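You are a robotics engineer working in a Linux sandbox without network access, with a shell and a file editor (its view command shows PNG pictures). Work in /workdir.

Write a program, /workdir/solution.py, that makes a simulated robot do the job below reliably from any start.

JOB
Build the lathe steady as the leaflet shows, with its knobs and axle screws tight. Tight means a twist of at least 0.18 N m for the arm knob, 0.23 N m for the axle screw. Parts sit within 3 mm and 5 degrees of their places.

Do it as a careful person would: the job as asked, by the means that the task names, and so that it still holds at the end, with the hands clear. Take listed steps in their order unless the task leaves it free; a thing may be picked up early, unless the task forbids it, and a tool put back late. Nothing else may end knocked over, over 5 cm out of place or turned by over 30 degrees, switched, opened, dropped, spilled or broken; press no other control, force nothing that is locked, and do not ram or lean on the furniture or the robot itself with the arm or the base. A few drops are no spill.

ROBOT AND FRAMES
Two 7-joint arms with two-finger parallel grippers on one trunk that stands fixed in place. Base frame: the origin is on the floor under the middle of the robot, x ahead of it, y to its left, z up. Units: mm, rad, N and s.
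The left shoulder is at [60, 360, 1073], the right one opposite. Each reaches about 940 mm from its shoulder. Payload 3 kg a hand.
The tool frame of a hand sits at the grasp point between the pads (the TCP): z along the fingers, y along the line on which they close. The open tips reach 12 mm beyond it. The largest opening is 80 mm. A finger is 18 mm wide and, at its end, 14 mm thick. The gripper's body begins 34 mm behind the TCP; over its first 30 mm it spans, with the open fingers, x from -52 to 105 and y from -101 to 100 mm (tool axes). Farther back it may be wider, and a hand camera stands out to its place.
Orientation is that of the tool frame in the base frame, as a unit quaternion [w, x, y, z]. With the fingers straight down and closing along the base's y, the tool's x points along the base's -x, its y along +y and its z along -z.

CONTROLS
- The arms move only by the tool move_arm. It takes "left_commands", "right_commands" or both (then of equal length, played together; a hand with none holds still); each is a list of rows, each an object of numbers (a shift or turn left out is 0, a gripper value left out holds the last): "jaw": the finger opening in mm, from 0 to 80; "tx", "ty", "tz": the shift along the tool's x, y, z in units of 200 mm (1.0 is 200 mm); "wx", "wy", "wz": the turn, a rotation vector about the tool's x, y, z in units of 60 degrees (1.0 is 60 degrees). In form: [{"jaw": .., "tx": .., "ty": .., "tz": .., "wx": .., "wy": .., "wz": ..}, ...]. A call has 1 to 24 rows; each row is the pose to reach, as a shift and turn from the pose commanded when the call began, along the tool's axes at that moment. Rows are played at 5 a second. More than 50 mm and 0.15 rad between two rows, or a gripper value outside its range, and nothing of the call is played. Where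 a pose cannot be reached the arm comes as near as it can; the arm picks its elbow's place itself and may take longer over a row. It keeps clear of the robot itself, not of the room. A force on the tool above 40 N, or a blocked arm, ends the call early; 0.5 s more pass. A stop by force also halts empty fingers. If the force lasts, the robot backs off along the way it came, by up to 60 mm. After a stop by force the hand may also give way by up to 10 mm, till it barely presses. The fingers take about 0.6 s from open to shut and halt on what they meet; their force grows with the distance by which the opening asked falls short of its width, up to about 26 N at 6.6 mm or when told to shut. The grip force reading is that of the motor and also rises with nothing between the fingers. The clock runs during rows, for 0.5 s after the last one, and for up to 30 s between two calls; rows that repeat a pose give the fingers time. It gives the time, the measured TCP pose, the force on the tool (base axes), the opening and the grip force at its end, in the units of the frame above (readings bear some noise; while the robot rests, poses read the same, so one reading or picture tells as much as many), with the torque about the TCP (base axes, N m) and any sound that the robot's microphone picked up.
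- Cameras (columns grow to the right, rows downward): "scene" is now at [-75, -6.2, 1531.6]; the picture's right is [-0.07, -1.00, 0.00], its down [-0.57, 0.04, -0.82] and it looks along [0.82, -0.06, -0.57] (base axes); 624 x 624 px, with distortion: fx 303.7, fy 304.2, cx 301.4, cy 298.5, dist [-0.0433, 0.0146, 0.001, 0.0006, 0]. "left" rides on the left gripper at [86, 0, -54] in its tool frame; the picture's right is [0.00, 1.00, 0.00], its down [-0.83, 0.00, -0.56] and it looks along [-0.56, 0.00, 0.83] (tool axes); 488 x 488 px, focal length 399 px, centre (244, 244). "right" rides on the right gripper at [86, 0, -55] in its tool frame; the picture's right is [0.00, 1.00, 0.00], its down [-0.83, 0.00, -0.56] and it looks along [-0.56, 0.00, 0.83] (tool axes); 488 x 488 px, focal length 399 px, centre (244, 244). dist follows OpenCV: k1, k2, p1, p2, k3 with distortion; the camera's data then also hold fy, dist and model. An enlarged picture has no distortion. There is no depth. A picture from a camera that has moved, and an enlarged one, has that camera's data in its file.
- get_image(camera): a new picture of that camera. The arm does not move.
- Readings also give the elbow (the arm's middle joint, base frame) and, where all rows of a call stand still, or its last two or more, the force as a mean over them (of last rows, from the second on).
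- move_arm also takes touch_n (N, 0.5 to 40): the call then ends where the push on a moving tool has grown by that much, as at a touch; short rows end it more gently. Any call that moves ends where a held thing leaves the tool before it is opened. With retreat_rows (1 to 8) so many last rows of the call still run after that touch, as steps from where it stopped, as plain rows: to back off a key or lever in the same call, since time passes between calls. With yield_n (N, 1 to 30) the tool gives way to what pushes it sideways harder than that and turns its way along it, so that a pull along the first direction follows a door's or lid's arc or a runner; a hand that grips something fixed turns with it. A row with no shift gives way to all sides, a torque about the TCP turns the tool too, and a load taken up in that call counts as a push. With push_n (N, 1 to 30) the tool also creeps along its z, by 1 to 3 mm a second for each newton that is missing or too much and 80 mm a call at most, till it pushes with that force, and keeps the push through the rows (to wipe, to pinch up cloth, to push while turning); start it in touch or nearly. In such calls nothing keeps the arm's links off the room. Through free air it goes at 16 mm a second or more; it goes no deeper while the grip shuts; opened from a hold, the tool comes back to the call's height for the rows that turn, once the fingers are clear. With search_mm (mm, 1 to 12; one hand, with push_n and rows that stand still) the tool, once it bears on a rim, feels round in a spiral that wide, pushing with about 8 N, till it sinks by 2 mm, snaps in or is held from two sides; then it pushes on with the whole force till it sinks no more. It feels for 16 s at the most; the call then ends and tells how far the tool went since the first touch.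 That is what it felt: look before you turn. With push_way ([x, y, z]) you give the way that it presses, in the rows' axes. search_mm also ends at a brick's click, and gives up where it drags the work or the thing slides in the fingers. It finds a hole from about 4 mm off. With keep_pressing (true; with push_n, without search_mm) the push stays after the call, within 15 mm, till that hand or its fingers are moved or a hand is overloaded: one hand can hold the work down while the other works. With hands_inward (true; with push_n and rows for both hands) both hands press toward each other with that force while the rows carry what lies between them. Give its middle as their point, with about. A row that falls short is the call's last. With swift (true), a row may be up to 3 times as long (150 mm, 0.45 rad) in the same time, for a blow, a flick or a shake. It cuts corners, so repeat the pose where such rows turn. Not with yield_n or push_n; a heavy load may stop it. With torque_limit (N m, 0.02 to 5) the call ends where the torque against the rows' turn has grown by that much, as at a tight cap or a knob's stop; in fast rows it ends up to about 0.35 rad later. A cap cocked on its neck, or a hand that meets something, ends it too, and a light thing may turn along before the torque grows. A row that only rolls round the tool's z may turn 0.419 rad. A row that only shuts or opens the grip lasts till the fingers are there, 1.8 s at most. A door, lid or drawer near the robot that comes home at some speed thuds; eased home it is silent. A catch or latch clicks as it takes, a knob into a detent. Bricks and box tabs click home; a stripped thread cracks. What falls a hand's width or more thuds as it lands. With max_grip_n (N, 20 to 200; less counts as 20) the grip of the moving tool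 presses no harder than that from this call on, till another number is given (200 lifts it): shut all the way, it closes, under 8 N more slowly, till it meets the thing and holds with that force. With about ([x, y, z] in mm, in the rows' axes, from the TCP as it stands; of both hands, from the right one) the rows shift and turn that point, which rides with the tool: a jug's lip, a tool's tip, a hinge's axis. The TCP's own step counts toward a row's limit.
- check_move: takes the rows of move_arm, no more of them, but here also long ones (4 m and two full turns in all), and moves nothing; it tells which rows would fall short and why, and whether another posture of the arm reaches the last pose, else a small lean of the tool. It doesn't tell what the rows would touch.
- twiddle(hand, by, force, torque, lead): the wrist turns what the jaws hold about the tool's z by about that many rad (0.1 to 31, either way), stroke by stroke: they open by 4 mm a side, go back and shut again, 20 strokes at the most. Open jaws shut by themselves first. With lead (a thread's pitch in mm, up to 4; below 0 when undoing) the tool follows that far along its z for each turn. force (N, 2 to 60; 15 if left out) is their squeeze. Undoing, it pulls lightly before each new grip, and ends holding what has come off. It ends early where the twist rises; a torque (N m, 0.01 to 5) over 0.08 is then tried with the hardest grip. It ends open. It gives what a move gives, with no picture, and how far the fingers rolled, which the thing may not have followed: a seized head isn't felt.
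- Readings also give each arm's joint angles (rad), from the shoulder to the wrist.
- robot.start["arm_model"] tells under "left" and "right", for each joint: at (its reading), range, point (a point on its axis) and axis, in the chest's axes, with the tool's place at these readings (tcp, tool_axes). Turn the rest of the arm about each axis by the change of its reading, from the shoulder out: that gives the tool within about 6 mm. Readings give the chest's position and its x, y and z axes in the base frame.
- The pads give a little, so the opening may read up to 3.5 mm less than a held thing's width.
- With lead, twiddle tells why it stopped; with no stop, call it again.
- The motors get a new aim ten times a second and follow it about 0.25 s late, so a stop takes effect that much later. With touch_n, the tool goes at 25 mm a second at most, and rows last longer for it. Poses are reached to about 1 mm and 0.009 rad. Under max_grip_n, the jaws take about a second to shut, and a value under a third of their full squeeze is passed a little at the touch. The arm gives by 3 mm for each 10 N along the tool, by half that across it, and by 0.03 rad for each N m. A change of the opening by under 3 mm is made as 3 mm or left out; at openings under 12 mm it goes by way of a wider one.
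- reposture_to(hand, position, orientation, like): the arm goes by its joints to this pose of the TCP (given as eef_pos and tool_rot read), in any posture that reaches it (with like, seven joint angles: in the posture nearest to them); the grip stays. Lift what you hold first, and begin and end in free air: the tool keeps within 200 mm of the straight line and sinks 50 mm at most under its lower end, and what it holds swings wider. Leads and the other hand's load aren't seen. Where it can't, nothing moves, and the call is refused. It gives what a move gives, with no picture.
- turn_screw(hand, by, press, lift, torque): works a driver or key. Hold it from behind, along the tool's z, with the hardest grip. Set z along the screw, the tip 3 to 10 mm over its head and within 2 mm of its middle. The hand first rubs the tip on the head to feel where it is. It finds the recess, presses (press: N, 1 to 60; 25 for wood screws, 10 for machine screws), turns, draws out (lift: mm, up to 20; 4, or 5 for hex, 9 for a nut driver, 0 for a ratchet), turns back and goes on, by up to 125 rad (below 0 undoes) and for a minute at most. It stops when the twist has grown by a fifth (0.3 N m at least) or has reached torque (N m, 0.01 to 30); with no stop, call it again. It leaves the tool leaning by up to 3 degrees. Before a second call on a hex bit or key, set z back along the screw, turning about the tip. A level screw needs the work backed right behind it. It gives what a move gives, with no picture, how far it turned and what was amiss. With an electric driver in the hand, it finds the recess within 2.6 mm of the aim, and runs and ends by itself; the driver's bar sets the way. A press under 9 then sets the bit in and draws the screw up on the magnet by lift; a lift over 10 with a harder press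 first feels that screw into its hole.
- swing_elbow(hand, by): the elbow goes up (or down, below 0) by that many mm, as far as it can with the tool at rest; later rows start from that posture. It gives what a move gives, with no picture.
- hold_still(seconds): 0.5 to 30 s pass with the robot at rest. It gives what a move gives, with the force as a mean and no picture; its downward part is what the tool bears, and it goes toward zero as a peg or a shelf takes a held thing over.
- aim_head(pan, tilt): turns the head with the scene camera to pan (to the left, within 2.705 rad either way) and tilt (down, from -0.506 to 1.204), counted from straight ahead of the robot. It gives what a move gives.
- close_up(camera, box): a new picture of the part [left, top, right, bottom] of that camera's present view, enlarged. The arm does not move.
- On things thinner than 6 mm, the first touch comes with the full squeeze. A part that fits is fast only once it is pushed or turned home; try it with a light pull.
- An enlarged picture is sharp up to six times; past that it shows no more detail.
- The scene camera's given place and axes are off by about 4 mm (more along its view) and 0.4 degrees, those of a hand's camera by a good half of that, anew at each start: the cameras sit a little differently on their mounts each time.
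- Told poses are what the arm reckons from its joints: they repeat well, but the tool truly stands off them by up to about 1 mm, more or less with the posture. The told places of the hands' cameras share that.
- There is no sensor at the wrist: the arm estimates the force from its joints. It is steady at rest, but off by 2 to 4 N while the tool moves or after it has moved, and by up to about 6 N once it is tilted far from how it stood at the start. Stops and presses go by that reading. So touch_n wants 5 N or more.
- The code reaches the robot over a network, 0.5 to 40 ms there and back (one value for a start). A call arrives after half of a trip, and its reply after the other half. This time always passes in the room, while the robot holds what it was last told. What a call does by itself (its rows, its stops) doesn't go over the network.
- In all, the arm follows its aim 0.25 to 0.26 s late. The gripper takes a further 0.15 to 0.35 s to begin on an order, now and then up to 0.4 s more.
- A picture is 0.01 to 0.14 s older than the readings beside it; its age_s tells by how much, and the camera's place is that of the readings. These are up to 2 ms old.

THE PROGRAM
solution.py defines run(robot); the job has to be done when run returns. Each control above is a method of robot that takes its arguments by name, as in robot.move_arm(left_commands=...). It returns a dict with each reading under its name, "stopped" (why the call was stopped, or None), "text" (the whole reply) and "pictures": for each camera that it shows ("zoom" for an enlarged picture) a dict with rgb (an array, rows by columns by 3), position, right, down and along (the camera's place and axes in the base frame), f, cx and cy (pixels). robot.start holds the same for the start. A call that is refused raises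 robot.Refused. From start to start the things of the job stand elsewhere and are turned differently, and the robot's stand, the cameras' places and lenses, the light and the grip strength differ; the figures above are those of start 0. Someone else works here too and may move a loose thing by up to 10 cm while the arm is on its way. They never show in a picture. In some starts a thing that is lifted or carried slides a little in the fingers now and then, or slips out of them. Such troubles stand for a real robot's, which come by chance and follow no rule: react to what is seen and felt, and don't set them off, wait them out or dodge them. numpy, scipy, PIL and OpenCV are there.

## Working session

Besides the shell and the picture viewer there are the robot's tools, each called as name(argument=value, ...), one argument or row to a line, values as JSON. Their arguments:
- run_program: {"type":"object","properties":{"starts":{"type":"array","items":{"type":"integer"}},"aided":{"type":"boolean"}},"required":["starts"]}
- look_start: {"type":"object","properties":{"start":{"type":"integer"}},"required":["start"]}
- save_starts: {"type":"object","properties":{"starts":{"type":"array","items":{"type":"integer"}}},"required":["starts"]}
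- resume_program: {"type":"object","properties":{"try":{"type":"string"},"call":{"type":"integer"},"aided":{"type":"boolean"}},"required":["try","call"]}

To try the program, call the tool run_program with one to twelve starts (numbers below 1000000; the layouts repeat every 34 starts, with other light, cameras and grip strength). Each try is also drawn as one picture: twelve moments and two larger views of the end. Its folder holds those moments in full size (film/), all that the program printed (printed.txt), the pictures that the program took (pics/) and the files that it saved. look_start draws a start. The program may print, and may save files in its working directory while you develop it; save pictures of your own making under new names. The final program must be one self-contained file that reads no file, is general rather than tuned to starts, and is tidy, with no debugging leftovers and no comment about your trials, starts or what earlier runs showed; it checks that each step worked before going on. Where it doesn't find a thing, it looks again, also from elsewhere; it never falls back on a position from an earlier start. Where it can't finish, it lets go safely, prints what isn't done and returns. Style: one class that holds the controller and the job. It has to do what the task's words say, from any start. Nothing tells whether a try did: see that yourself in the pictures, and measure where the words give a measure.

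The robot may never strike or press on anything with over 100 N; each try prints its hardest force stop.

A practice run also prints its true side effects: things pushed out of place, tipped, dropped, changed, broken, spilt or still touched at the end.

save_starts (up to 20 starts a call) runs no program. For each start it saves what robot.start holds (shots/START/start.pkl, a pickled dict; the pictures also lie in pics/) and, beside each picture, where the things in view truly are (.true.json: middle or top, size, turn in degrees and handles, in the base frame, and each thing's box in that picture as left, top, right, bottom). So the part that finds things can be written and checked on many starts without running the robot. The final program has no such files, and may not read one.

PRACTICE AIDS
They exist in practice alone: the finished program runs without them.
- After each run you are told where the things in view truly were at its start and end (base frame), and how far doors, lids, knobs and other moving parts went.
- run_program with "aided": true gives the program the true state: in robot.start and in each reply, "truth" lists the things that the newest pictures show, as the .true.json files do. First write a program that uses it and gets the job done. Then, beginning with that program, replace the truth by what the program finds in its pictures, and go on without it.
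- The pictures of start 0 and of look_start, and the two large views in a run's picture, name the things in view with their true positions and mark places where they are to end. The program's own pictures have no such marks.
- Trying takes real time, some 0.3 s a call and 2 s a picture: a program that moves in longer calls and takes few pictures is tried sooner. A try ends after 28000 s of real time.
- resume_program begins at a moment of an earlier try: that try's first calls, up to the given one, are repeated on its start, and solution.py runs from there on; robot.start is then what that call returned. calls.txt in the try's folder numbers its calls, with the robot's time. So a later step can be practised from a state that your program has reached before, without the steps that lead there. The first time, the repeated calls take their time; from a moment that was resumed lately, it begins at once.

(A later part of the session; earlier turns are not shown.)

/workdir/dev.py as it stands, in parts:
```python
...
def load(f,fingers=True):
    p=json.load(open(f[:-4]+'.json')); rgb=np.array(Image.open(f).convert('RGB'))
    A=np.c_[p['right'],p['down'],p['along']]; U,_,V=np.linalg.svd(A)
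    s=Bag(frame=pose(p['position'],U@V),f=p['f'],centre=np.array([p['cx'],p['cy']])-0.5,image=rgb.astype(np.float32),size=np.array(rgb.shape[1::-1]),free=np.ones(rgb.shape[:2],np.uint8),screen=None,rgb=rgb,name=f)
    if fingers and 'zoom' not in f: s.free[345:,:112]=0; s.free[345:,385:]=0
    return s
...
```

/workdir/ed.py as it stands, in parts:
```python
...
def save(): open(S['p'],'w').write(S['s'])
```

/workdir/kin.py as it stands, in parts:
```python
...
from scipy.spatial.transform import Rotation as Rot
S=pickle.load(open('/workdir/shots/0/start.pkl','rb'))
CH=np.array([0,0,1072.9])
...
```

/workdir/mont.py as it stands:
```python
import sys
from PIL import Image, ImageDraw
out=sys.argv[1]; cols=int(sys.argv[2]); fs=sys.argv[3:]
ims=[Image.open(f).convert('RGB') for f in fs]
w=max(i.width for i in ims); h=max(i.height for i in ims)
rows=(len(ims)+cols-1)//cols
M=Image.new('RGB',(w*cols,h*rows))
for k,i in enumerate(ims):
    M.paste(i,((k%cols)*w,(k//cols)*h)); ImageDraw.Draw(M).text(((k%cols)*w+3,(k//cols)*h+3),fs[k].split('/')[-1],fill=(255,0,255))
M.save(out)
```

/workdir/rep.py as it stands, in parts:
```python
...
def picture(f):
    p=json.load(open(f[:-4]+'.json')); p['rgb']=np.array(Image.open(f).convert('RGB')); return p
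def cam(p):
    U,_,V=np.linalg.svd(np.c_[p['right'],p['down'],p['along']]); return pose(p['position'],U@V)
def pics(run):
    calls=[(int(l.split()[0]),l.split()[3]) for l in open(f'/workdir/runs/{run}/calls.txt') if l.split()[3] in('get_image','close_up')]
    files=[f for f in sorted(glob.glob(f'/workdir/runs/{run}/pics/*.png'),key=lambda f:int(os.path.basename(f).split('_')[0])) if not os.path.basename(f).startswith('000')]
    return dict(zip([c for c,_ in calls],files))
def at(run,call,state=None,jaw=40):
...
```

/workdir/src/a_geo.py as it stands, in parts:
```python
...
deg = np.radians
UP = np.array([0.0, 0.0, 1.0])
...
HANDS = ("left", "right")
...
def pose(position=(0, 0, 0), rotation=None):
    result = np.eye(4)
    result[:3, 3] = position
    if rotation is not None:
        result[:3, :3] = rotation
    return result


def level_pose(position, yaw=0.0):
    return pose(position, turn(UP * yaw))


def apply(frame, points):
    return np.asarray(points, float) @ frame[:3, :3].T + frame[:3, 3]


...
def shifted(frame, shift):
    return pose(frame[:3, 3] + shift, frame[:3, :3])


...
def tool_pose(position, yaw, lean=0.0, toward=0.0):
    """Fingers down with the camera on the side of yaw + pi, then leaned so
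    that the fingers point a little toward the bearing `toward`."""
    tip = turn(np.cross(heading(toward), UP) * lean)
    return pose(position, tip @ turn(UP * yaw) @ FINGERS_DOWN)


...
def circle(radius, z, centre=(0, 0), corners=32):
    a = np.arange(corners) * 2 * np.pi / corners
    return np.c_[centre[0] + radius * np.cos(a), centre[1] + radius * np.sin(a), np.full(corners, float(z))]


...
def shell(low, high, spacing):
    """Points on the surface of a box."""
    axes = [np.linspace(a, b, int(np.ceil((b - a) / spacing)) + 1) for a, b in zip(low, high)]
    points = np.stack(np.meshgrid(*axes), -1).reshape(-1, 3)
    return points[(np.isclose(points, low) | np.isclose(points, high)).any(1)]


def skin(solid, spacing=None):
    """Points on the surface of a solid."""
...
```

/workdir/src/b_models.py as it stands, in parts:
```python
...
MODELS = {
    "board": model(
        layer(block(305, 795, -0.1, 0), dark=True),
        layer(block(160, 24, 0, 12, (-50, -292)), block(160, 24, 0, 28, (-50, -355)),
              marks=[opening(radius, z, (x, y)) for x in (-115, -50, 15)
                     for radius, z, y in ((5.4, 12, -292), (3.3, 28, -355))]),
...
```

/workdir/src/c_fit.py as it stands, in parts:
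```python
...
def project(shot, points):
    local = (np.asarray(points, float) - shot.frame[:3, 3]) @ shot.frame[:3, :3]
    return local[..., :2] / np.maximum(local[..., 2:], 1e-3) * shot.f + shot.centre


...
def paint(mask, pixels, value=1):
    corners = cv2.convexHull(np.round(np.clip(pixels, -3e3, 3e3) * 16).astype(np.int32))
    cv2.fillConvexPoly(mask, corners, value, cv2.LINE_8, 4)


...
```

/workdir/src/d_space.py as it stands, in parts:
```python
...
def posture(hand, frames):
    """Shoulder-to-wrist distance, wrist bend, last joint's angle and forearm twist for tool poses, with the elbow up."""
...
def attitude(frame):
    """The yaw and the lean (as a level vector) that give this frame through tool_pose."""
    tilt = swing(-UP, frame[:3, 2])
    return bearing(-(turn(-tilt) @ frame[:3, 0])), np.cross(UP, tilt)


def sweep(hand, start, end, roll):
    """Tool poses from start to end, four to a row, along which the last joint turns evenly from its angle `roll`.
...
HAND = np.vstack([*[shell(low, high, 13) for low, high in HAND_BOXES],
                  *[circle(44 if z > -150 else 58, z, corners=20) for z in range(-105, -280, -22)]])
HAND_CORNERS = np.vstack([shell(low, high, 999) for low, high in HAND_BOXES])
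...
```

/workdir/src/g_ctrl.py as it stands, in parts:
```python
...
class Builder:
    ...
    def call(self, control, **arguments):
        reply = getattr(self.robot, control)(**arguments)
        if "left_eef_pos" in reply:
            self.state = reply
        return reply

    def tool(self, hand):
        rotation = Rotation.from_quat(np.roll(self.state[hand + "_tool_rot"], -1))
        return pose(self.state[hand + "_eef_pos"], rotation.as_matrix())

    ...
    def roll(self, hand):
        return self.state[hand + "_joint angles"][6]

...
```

```bash
cd /workdir; ls runs/030_start35/film; ls runs/030_start35/*_pick.jpg | tail -16; python3 mont.py pics/m.png 4 $(ls runs/030_start35/*_pick.jpg | tail -15) runs/030_start35/f0844_fit_key.jpg
```

```text
00_0s.png
01_59s.png
02_117s.png
03_188s.png
04_295s.png
05_411s.png
06_651s.png
07_852s.png
08_1052s.png
09_1298s.png
10_1519s.png
11_1840s.png
runs/030_start35/f0467_pick.jpg
runs/030_start35/f0484_pick.jpg
runs/030_start35/f0500_pick.jpg
runs/030_start35/f0518_pick.jpg
runs/030_start35/f0539_pick.jpg
runs/030_start35/f0555_pick.jpg
runs/030_start35/f0571_pick.jpg
runs/030_start35/f0589_pick.jpg
runs/030_start35/f0603_pick.jpg
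runs/030_start35/f0619_pick.jpg
runs/030_start35/f0681_pick.jpg
runs/030_start35/f0683_pick.jpg
runs/030_start35/f0699_pick.jpg
runs/030_start35/f0763_pick.jpg
runs/030_start35/f0765_pick.jpg
runs/030_start35/f0781_pick.jpg
```

View /workdir/pics/m.png

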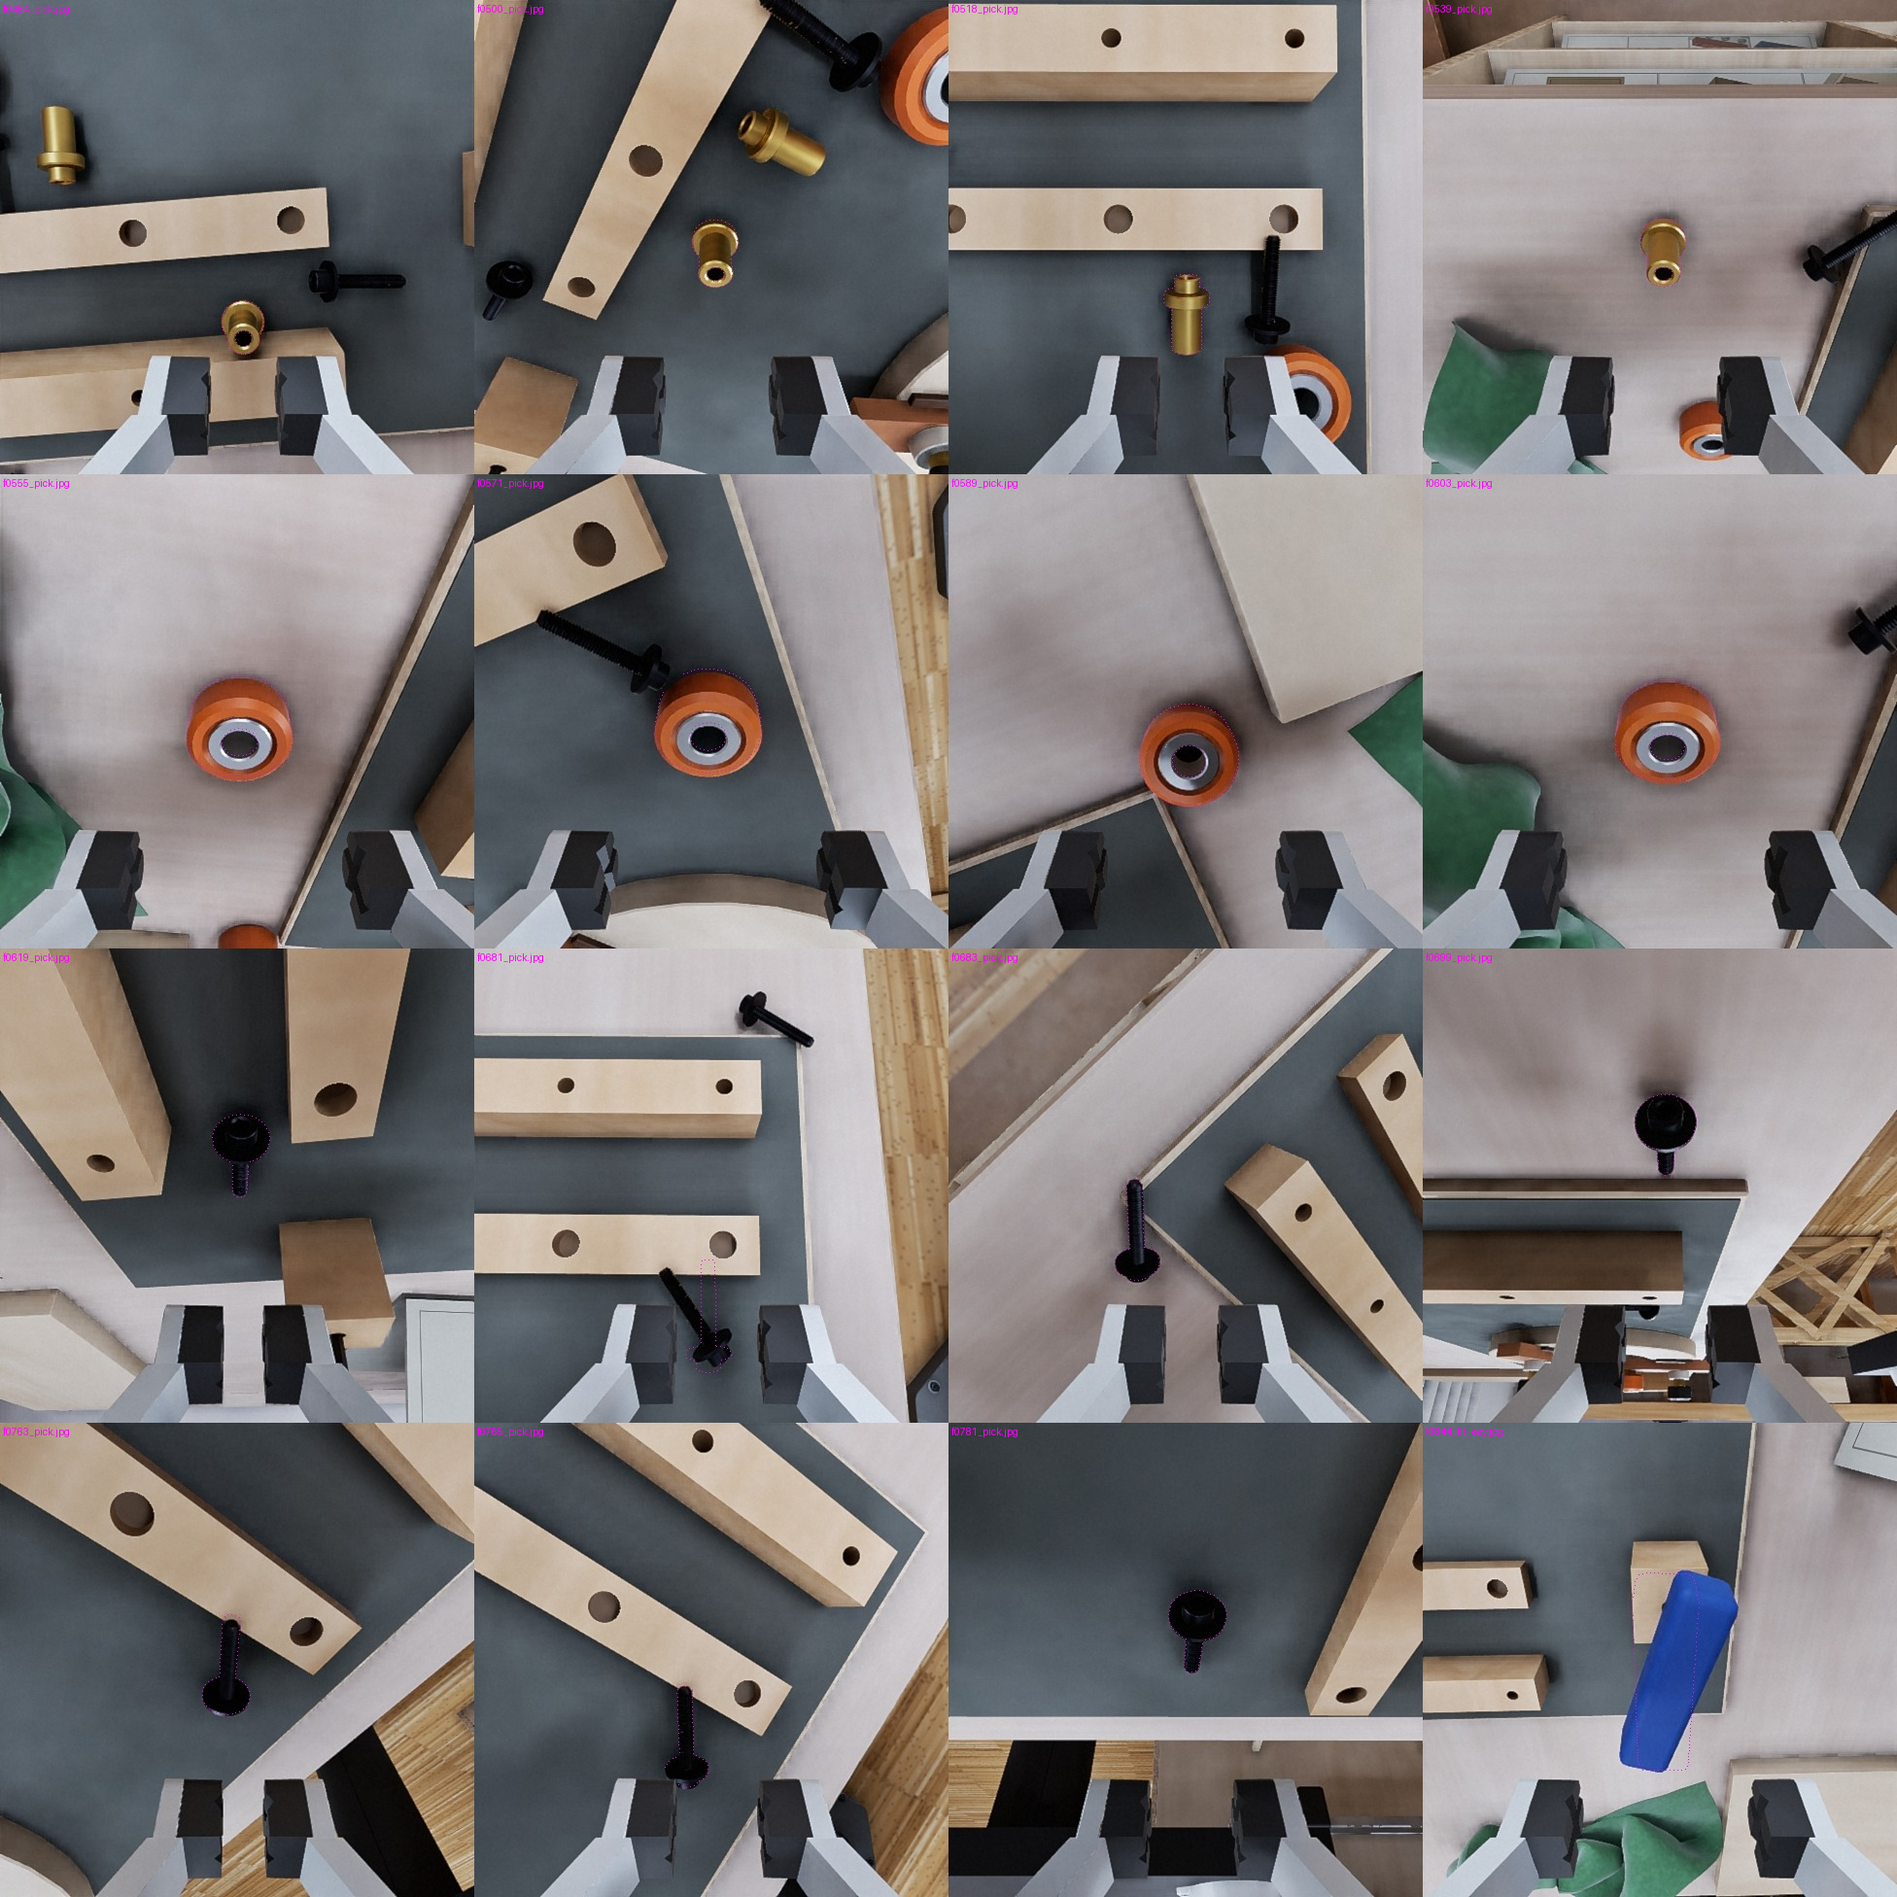

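```bash
cd /workdir; python3 mont.py pics/m.png 3 runs/030_start35/film/07_852s.png runs/030_start35/film/08_1052s.png runs/030_start35/film/09_1298s.png; python3 -c "
from PIL import Image; print(Image.open('runs/030_start35/film/07_852s.png').size)"; awk '$1>=583 && $1<=603' runs/030_start35/calls.txt | cut -c1-200
```

```text
(640, 400)
583 1072.1 s move_arm
584 1074.2 s move_arm
585 1074.2 s get_image
586 1079.5 s move_arm
587 1083.4 s move_arm
588 1085.0 s move_arm
589 1085.0 s get_image
590 1086.8 s move_arm
591 1088.3 s move_arm
592 1089.8 s move_arm
593 1091.6 s move_arm
594 1093.8 s move_arm
595 1098.1 s move_arm
596 1098.2 s close_up
597 1100.0 s move_arm
598 1101.5 s move_arm
599 1103.2 s move_arm
600 1104.6 s move_arm
601 1106.7 s move_arm
602 1109.1 s move_arm
603 1109.2 s get_image
```

View /workdir/pics/m.png

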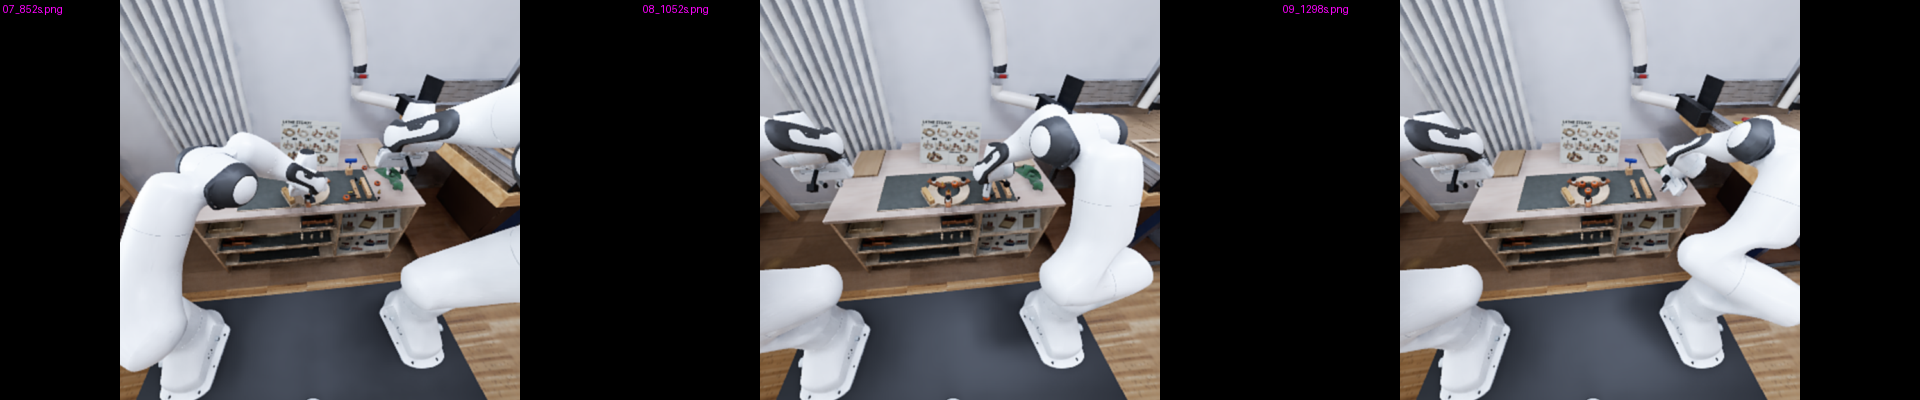

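```bash
cd /workdir; cat > /tmp/t.py <<'EOF'
exec(open('/workdir/rep.py').read())
run='030_start35'; P=pics(run); b=at(run,467); K=b.key.pose
for c,f in P.items():
    if c<440 or c>850: continue
    p=picture(f); s=Bag(frame=cam(p),f=p['f'],centre=np.array([p['cx'],p['cy']]),size=np.array(p['rgb'].shape[1::-1]),blinds=[])
    im=p['rgb'].astype(np.float32); blue=((im[...,2]>1.6*im[...,0]+10)).astype(np.float32)
    if blue.sum()<200: continue
    out=[]
    for yaw in range(-30,11,5):
        F=K@level_pose((0,0,0),deg(yaw)); m=np.zeros(blue.shape,np.uint8)
        paint(m,project(s,apply(F,MODELS['key'].solids[-1].cloud)))
        out.append((m*blue).sum()/max(1,np.maximum(m,blue).sum()))
    print(c,int(blue.sum()),-30+5*np.argmax(out),'%.2f'%max(out))
EOF
python3 /tmp/t.py
```

```text
529 9077 10 0.79
691 1955 -30 0.00
844 13469 -20 0.81
```

```bash
cd /workdir; cat > /tmp/t.py <<'EOF'
exec(open('/workdir/rep.py').read())
run='030_start35'; P=pics(run); b=at(run,467); K=b.key.pose; ims=[]
for c in (529,691):
    p=picture(P[c]); s=Bag(frame=cam(p),f=p['f'],centre=np.array([p['cx'],p['cy']]),size=np.array(p['rgb'].shape[1::-1]),blinds=[])
    im=p['rgb'].copy(); u=project(s,apply(K,MODELS['key'].solids[-1].cloud)); cv2.polylines(im,[cv2.convexHull(u.astype(np.int32))],True,(255,0,255)); ims.append(im); print(cam(p)[:3,3])
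Image.fromarray(np.hstack(ims)).save('pics/m.png')
EOF
python3 /tmp/t.py; awk '$1>=478 && $1<=535' runs/030_start35/log.txt | cut -c1-200
```

```text
[ 527.5 -575.7  769.7]
[ 640.4 -394.1  867.8]
 478  897.9    lower right off [ 0.2  -0.42  0.31] rot 0.3 F [0.7, -0.5, 1.3] str 639
 478  897.9   <insert True 
 481  901.4    fit sight_ring d [0.39 0.13 0.05] r [-0.1] match 0.77/966 of 77 77 59 50 46
 481  901.4    fit seat_in d [ 0.06 -0.01  0.  ] r [ 0.  0. -0.] match 0.94/170
 481  901.4    fit see_seated d [-0.02 -0.1   0.03] r [-1.3] match 0.92/80 of 
 481  901.4 >add axle
 481  901.4  <plan PLAN idx None cost 12.4 | axle [ 746.2 -383.9  748.7] tilt0.0>139 yaw-4.4 m0.92 | pick right [ 746.4 -381.3  777.2] yaw-94 lean26>85 g(-27, 0)[-2.6  0.  28.6] open17 | put right [ 7
 484  910.2   seen axle [ 746.5 -385.3  748.9] tilt2.4>85 yaw-2.1 m0.92 d [ 0.4  -0.7   0.27]
 487  915.3   lower right off [ 0.25 -0.33  0.23] rot 0.3 F [0.5, 2.2, 0.7] str 614
 488  916.6   shut 10.8
 489  918.7  <pick True 
 493  925.2   fit see_held d [ 1.09 -0.14  0.02] r [0.  2.3 0.2] match 0.97/68 of 
 496  930.3   lower right off [0.37 0.05 0.35] rot 0.3 F [0.0, 1.1, 2.5] str 665
 498  933.7  <plan PLAN idx 1 cost 3.0 | axle [ 723.8 -304.3  748.7] tilt0.3>-51 yaw29.6 m0.92 | pick right [ 723.8 -304.4  775.7] yaw29 lean0>128 g(0, 0)[ 0.  0. 27.] open28 | put right [743.5 -24.9 
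 500  935.6   seen axle [ 724.5 -304.1  748.7] tilt0.0>-3 yaw27.0 m0.87 d [ 0.65  0.27 -0.02]
 503  940.5   lower right off [-0.35 -1.02  0.75] rot 0.1 F [0.6, 0.1, 0.5] str 585
 504  942.0   shut 10.8
 505  944.1  <pick True 
 505  944.1  >mount 1
 509  948.6   fit see_held d [ 0.14 -0.09  0.02] r [ 0.   0.2 -0. ] match 0.83/83 of 
 510  948.6   fit sight_ring d [-0.8   0.37  0.02] r [-0.3] match 0.80/774 of 
 510  948.6   fit seat_in d [0.15 0.14 0.  ] r [-0. -0.  0.] match 0.94/115
 513  953.7    lower right off [ 0.28 -0.48  0.66] rot 0.5 F [0.9, -1.2, 1.7] str 675
 513  953.7   <insert True 
 516  957.1    fit sight_ring d [-0.02 -0.13  0.05] r [0.2] match 0.82/981 of 
 516  957.1    fit seat_in d [0.42 0.15 0.  ] r [0. 0. 0.] match 0.86/162
 516  957.1    fit see_seated d [ 0.3  -0.06  0.03] r [-1.7] match 0.89/79 of 
 516  957.1 >add axle
 516  957.1  <plan PLAN idx None cost 18.3 | axle [ 677.4 -318.2  759.2] tilt99.0>89 yaw-44.6 m0.81 | pick right [ 677.4 -291.5  764.9] yaw89 lean36>-90 g(63, 0)[-9.8  0.  25.5] open17 | put right [ 6
 518  960.7   seen axle [ 678.2 -319.5  759.3] tilt99.0>89 yaw-25.7 m0.93 d [ 0.92 -1.25  0.06]
 522  966.8   lower right off [0.1  0.38 0.45] rot 0.5 F [-0.3, -1.2, 0.9] str 583
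 523  968.1   shut 10.8
 524  970.3  <pick True 
 529  978.7   fit see_held d [0.06 0.07 0.65] r [-0.   0.1  0.3] match 0.98/77 of 
 532  983.7   lower right off [ 0.06 -0.5   0.03] rot 0.2 F [-1.4, 0.0, 0.1] str 478
 534  987.2  <plan PLAN idx 2 cost 4.9 | axle [ 611.8 -529.5  739.7] tilt0.2>-146 yaw29.8 m0.81 | pick right [ 611.7 -529.5  766.7] yaw0 lean0>33 g(0, 0)[ 0.  0. 27.] open28 | put right [676.3 -54.6 8
```

View /workdir/pics/m.png

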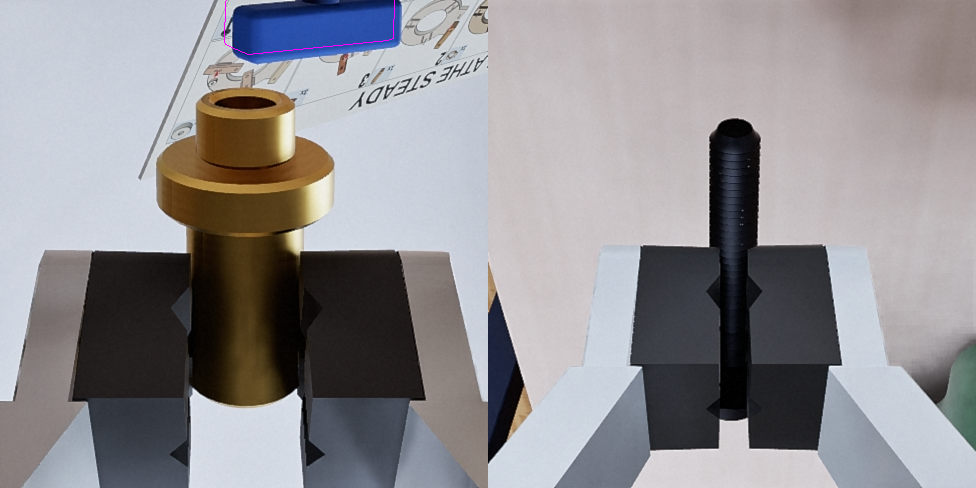

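```bash
cd /workdir; cat > /tmp/t.py <<'EOF'
exec(open('/workdir/rep.py').read())
run='030_start35'; b=at(run,586); K=b.key.pose
from scipy.spatial import cKDTree
tree=cKDTree(apply(K,skin(MODELS['key'].solids[-1],1.5)))
def show(name,a,c,hand='right'):
    path=sweep(hand,a,c,posture(hand,a)[2]); print(name,len(path))
    for k,F in enumerate(path):
        d,i=tree.query(apply(F,HAND)); j=d.argmin()
        if d[j]<45 and k%2==0: print('  ',k,F[:3,3],'yaw %.0f'%np.degrees(attitude(F)[0]),'lean %.0f'%np.degrees(np.linalg.norm(attitude(F)[1])),'d %.1f'%d[j],'hand pt',HAND[j],'world',apply(F,HAND[j]),'str %.0f'%posture(hand,F)[0])
pick=tool_pose([908.9,-463.9,759.3+55],deg(157),deg(21),deg(-22)); put=tool_pose([671.7,-521.7,762.3+55],deg(39),deg(20),deg(-140))
show('carry',pick,put)
show('down',pick,shifted(pick,-UP*55))
s=tool_pose([797.1,-371.1,765.2+55],deg(-7),deg(16),deg(-7)); show('screw down',s,shifted(s,-UP*55))
show('to screw',tool_pose([676.3,-54.5,801.3+55],deg(54)),s)
show('screw carry',s,tool_pose([733.9,-21.6,818.1+45],deg(158),deg(62),deg(-21)))
EOF
python3 /tmp/t.py;  awk '$1>=615 && $1<=632' runs/030_start35/calls.txt | tr '\n' ';'
```

```text
615 1131.4 s move_arm;616 1133.5 s move_arm;617 1133.5 s get_image;618 1139.7 s move_arm;619 1139.7 s get_image;620 1141.5 s move_arm;621 1143.0 s move_arm;622 1144.8 s move_arm;623 1145.9 s move_arm;624 1148.0 s move_arm;625 1153.4 s move_arm;626 1154.7 s move_arm;627 1154.8 s close_up;628 1154.8 s get_image;629 1157.2 s move_arm;630 1158.3 s move_arm;631 1160.7 s move_arm;632 1162.0 s move_arm;Traceback (most recent call last):
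  File "/tmp/t.py", line 2, in <module>
    run='030_start35'; b=at(run,586); K=b.key.pose
                         ~~^^^^^^^^^
  File "<string>", line 19, in at
KeyError: 586
```

```bash
cd /workdir; sed -i 's/at(run,586)/at(run,585)/' /tmp/t.py; python3 /tmp/t.py
```

```text
carry 69
   0 [ 908.9 -463.9  814.3] yaw 157 lean 21 d 24.8 hand pt [-20.  -62.5 -69. ] world [ 893.15 -389.76  871.94] str 708
   2 [ 901.61 -465.68  814.39] yaw 154 lean 20 d 24.1 hand pt [-20.  -62.5 -69. ] world [ 890.78 -391.76  873.43] str 703
   4 [ 894.39 -467.44  814.48] yaw 150 lean 19 d 24.0 hand pt [-20.  -62.5 -69. ] world [ 888.48 -393.98  874.79] str 699
   6 [ 887.21 -469.18  814.57] yaw 147 lean 18 d 24.6 hand pt [-20.  -62.5 -69. ] world [ 886.2  -396.44  876.01] str 695
   8 [ 880.07 -470.92  814.66] yaw 143 lean 17 d 25.3 hand pt [-20.   -75.   -57.33] world [ 894.42 -390.78  866.47] str 691
   10 [ 872.96 -472.66  814.75] yaw 140 lean 17 d 25.3 hand pt [-20.   -75.   -57.33] world [ 892.51 -394.2   867.42] str 687
   12 [ 865.88 -474.38  814.84] yaw 136 lean 16 d 26.0 hand pt [-20.   -75.   -57.33] world [ 890.54 -397.87  868.23] str 683
   14 [ 858.81 -476.11  814.93] yaw 133 lean 15 d 27.5 hand pt [-20.   -75.   -57.33] world [ 888.47 -401.8   868.89] str 679
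   16 [ 851.77 -477.82  815.02] yaw 129 lean 14 d 29.8 hand pt [-20.   -75.   -57.33] world [ 886.29 -405.97  869.41] str 676
   18 [ 844.74 -479.53  815.11] yaw 126 lean 14 d 32.4 hand pt [-20.   -87.5  -57.33] world [ 894.06 -403.02  870.39] str 672
   20 [ 837.72 -481.24  815.2 ] yaw 122 lean 13 d 35.0 hand pt [-20.   -87.5  -57.33] world [ 892.03 -408.28  870.62] str 668
   22 [ 830.72 -482.95  815.29] yaw 119 lean 12 d 38.4 hand pt [-20.   -87.5  -57.33] world [ 889.78 -413.79  870.72] str 665
   24 [ 823.74 -484.65  815.38] yaw 115 lean 12 d 42.5 hand pt [-20.   -87.5  -57.33] world [ 887.31 -419.52  870.69] str 661
down 9
   0 [ 908.9 -463.9  814.3] yaw 157 lean 21 d 24.8 hand pt [-20.  -62.5 -69. ] world [ 893.15 -389.76  871.94] str 708
   2 [ 908.9  -463.9   800.55] yaw 157 lean 21 d 19.9 hand pt [-20.   -62.5  -80.67] world [ 889.17 -388.19  869.05] str 710
   4 [ 908.9 -463.9  786.8] yaw 157 lean 21 d 15.2 hand pt [-20.   -62.5  -92.33] world [ 885.23 -386.62  866.17] str 712
   6 [ 908.9  -463.9   773.05] yaw 157 lean 21 d 10.9 hand pt [ -20.   -62.5 -104. ] world [ 881.37 -385.05  863.31] str 714
   8 [ 908.9 -463.9  759.3] yaw 157 lean 21 d 11.0 hand pt [ -20.   -62.5 -104. ] world [ 881.52 -385.06  849.62] str 717
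screw down 13
   0 [ 797.1 -371.1  820.2] yaw -7 lean 16 d 17.7 hand pt [-52.  16. -42.] world [ 837.17 -359.9   874.91] str 601
   2 [ 797.1  -371.1   814.81] yaw -8 lean 13 d 12.0 hand pt [-52.  16. -42.] world [ 839.96 -361.21  867.62] str 609
   4 [ 797.1  -371.1   807.38] yaw -9 lean 10 d 9.1 hand pt [-52.  16. -42.] world [ 842.68 -362.34  858.08] str 619
   6 [ 797.1  -371.1   792.52] yaw -10 lean 8 d 7.4 hand pt [-52.  16. -42.] world [ 844.73 -363.19  841.44] str 628
   8 [ 797.1  -371.1   777.77] yaw -9 lean 10 d 11.8 hand pt [-52.    16.   -54.67] world [ 840.37 -362.24  840.99] str 623
   10 [ 797.1  -371.1   770.44] yaw -8 lean 13 d 16.6 hand pt [-52.    16.   -54.67] world [ 837.04 -361.01  835.64] str 616
   12 [ 797.1 -371.1  765.2] yaw -7 lean 16 d 21.2 hand pt [-52.    16.   -54.67] world [ 833.71 -359.47  832.08] str 611
to screw 37
   26 [ 766.55 -291.03  829.33] yaw 10 lean 12 d 44.5 hand pt [-52. -16. -42.] world [ 810.74 -296.51  881.69] str 585
   28 [ 772.88 -307.62  827.44] yaw 7 lean 13 d 38.5 hand pt [-52. -16. -42.] world [ 815.81 -316.2   880.42] str 588
   30 [ 779.1  -323.92  825.58] yaw 3 lean 14 d 33.9 hand pt [-52. -16. -42.] world [ 820.6  -335.57  879.12] str 590
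   32 [ 785.21 -339.93  823.75] yaw -0 lean 14 d 28.5 hand pt [-52.  16. -42.] world [ 825.31 -322.62  876.82] str 594
   34 [ 791.21 -355.65  821.96] yaw -4 lean 15 d 22.8 hand pt [-52.  16. -42.] world [ 831.39 -341.37  875.86] str 597
   36 [ 797.1 -371.1  820.2] yaw -7 lean 16 d 17.7 hand pt [-52.  16. -42.] world [ 837.17 -359.9   874.91] str 601
screw carry 105
   0 [ 797.1 -371.1  820.2] yaw -7 lean 16 d 17.7 hand pt [-52.  16. -42.] world [ 837.17 -359.9   874.91] str 601
   2 [ 795.25 -360.88  821.45] yaw -4 lean 15 d 19.1 hand pt [-52.  16. -42.] world [ 835.39 -346.26  875.3 ] str 601
   4 [ 793.21 -349.57  822.84] yaw -0 lean 14 d 20.7 hand pt [-52.  16. -42.] world [ 833.46 -331.73  875.62] str 602
   6 [ 790.95 -337.07  824.38] yaw 3 lean 13 d 22.4 hand pt [-52.     5.33 -42.  ] world [ 831.91 -326.88  876.48] str 603
   8 [ 788.49 -323.47  826.05] yaw 6 lean 12 d 22.9 hand pt [-52. -16. -42.] world [ 832.49 -331.68  878.2 ] str 606
   10 [ 785.87 -309.    827.82] yaw 9 lean 10 d 23.3 hand pt [-52. -16. -42.] world [ 831.9  -314.52  878.56] str 609
   12 [ 783.15 -293.97  829.67] yaw 12 lean 8 d 25.3 hand pt [-52. -16. -42.] world [ 831.11 -296.94  878.81] str 614
   14 [ 780.37 -278.6   831.55] yaw 15 lean 6 d 30.6 hand pt [ -20. -100.  -34.] world [ 822.09 -368.74  872.68] str 618
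   16 [ 777.55 -263.01  833.47] yaw 18 lean 4 d 27.5 hand pt [ -20. -100.  -34.] world [ 825.26 -350.9   872.91] str 623
   18 [ 774.71 -247.28  835.4 ] yaw 21 lean 3 d 24.5 hand pt [ -20. -100.  -34.] world [ 828.26 -332.56  873.04] str 628
   20 [ 771.86 -231.53  837.33] yaw 25 lean 1 d 21.8 hand pt [ -20. -100.  -34.] world [ 831.05 -313.74  873.29] str 632
   22 [ 769.05 -215.98  839.24] yaw 28 lean 0 d 22.2 hand pt [ -20. -100.  -34.] world [ 833.6  -294.64  873.92] str 635
   24 [ 766.34 -200.97  841.08] yaw 32 lean 0 d 34.6 hand pt [ -20. -100.  -34.] world [ 835.84 -275.58  875.12] str 636
```

```bash
cd /workdir; cat > /tmp/t.py <<'EOF'
exec(open('/workdir/rep.py').read())
ims=[]
for st in ('shots/1','shots/5'):
    S=pickle.load(open(st+'/start.pkl','rb')); p=S['pictures']['scene']
    R=np.c_[p['right'],p['down'],p['along']]; K=np.array([[p['f'],0,p['cx']],[0,p.get('fy',p['f']),p['cy']],[0,0,1]])
    for h in HANDS:
        T=pose(S[h+'_eef_pos'],Rotation.from_quat(np.roll(S[h+'_tool_rot'],-1)).as_matrix())
        def pr(P): return cv2.projectPoints(((apply(T,P)-p['position'])@R).astype(np.float64),np.zeros(3),np.zeros(3),K,np.array(p['dist']))[0][:,0]
        c=pr(np.array([[0,0,-110.]]))[0].astype(int); k=5; r=55
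        im=cv2.resize(np.pad(p['rgb'],((60,60),(60,60),(0,0)))[c[1]-r+60:c[1]+r+60,c[0]-r+60:c[0]+r+60],None,fx=k,fy=k,interpolation=cv2.INTER_CUBIC)
        for P,col in ((HAND_CORNERS[:8],(255,0,255)),(shell((-26,-95,-160),(26,95,-104),999),(0,255,0))):
            for u in pr(P): cv2.circle(im,tuple(((u-c+r)*k).astype(int).tolist()),3,col,-1)
        u=pr(np.array([[0,130,-70.]]))[0]; cv2.putText(im,'+y',tuple(((u-c+r)*k).astype(int).tolist()),0,0.7,(255,0,0),2)
        ims.append(im)
Image.fromarray(np.vstack([np.hstack(ims[:2]),np.hstack(ims[2:])])).save('pics/m.png')
EOF
python3 /tmp/t.py
```

```text
Traceback (most recent call last):
  File "/tmp/t.py", line 10, in <module>
    im=cv2.resize(np.pad(p['rgb'],((60,60),(60,60),(0,0)))[c[1]-r+60:c[1]+r+60,c[0]-r+60:c[0]+r+60],None,fx=k,fy=k,interpolation=cv2.INTER_CUBIC)
cv2.error: OpenCV(4.12.0) /io/opencv/modules/imgproc/src/resize.cpp:4208: error: (-215:Assertion failed) !ssize.empty() in function 'resize'
```

View /workdir/pics/m.png

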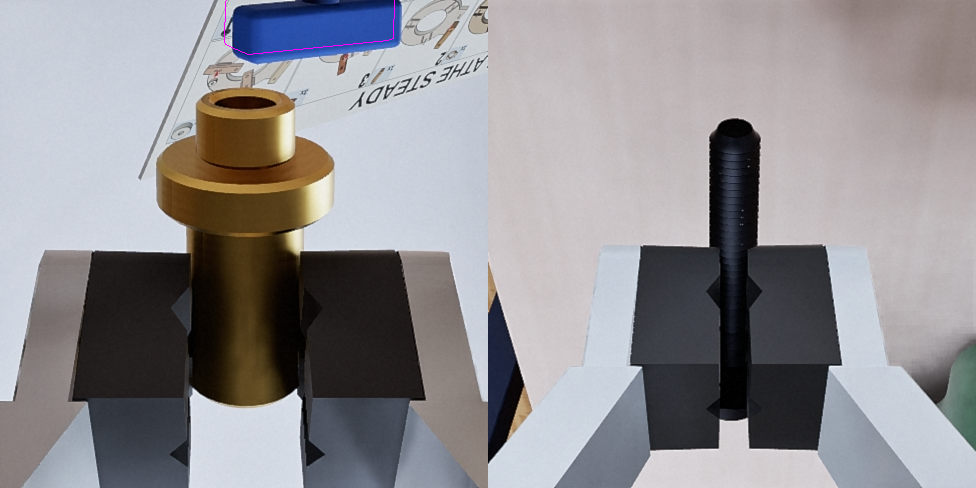

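```bash
cd /workdir; ls shots; sed -i "s#for st in ('shots/1','shots/5'):#for st in sorted(glob.glob('shots/*')):#; s#        im=cv2.resize#        if not (60<c[0]<560 and 40<c[1]<560) or len(ims)>=6: continue\n        im=cv2.resize#; s#np.vstack(\[np.hstack(ims\[:2\]),np.hstack(ims\[2:\])\])#np.vstack([np.hstack(ims[:3]),np.hstack(ims[3:])])#" /tmp/t.py; python3 /tmp/t.py
```

```text
0
1
10
11
12
13
14
15
16
17
18
19
2
3
4
5
6
7
8
9
```

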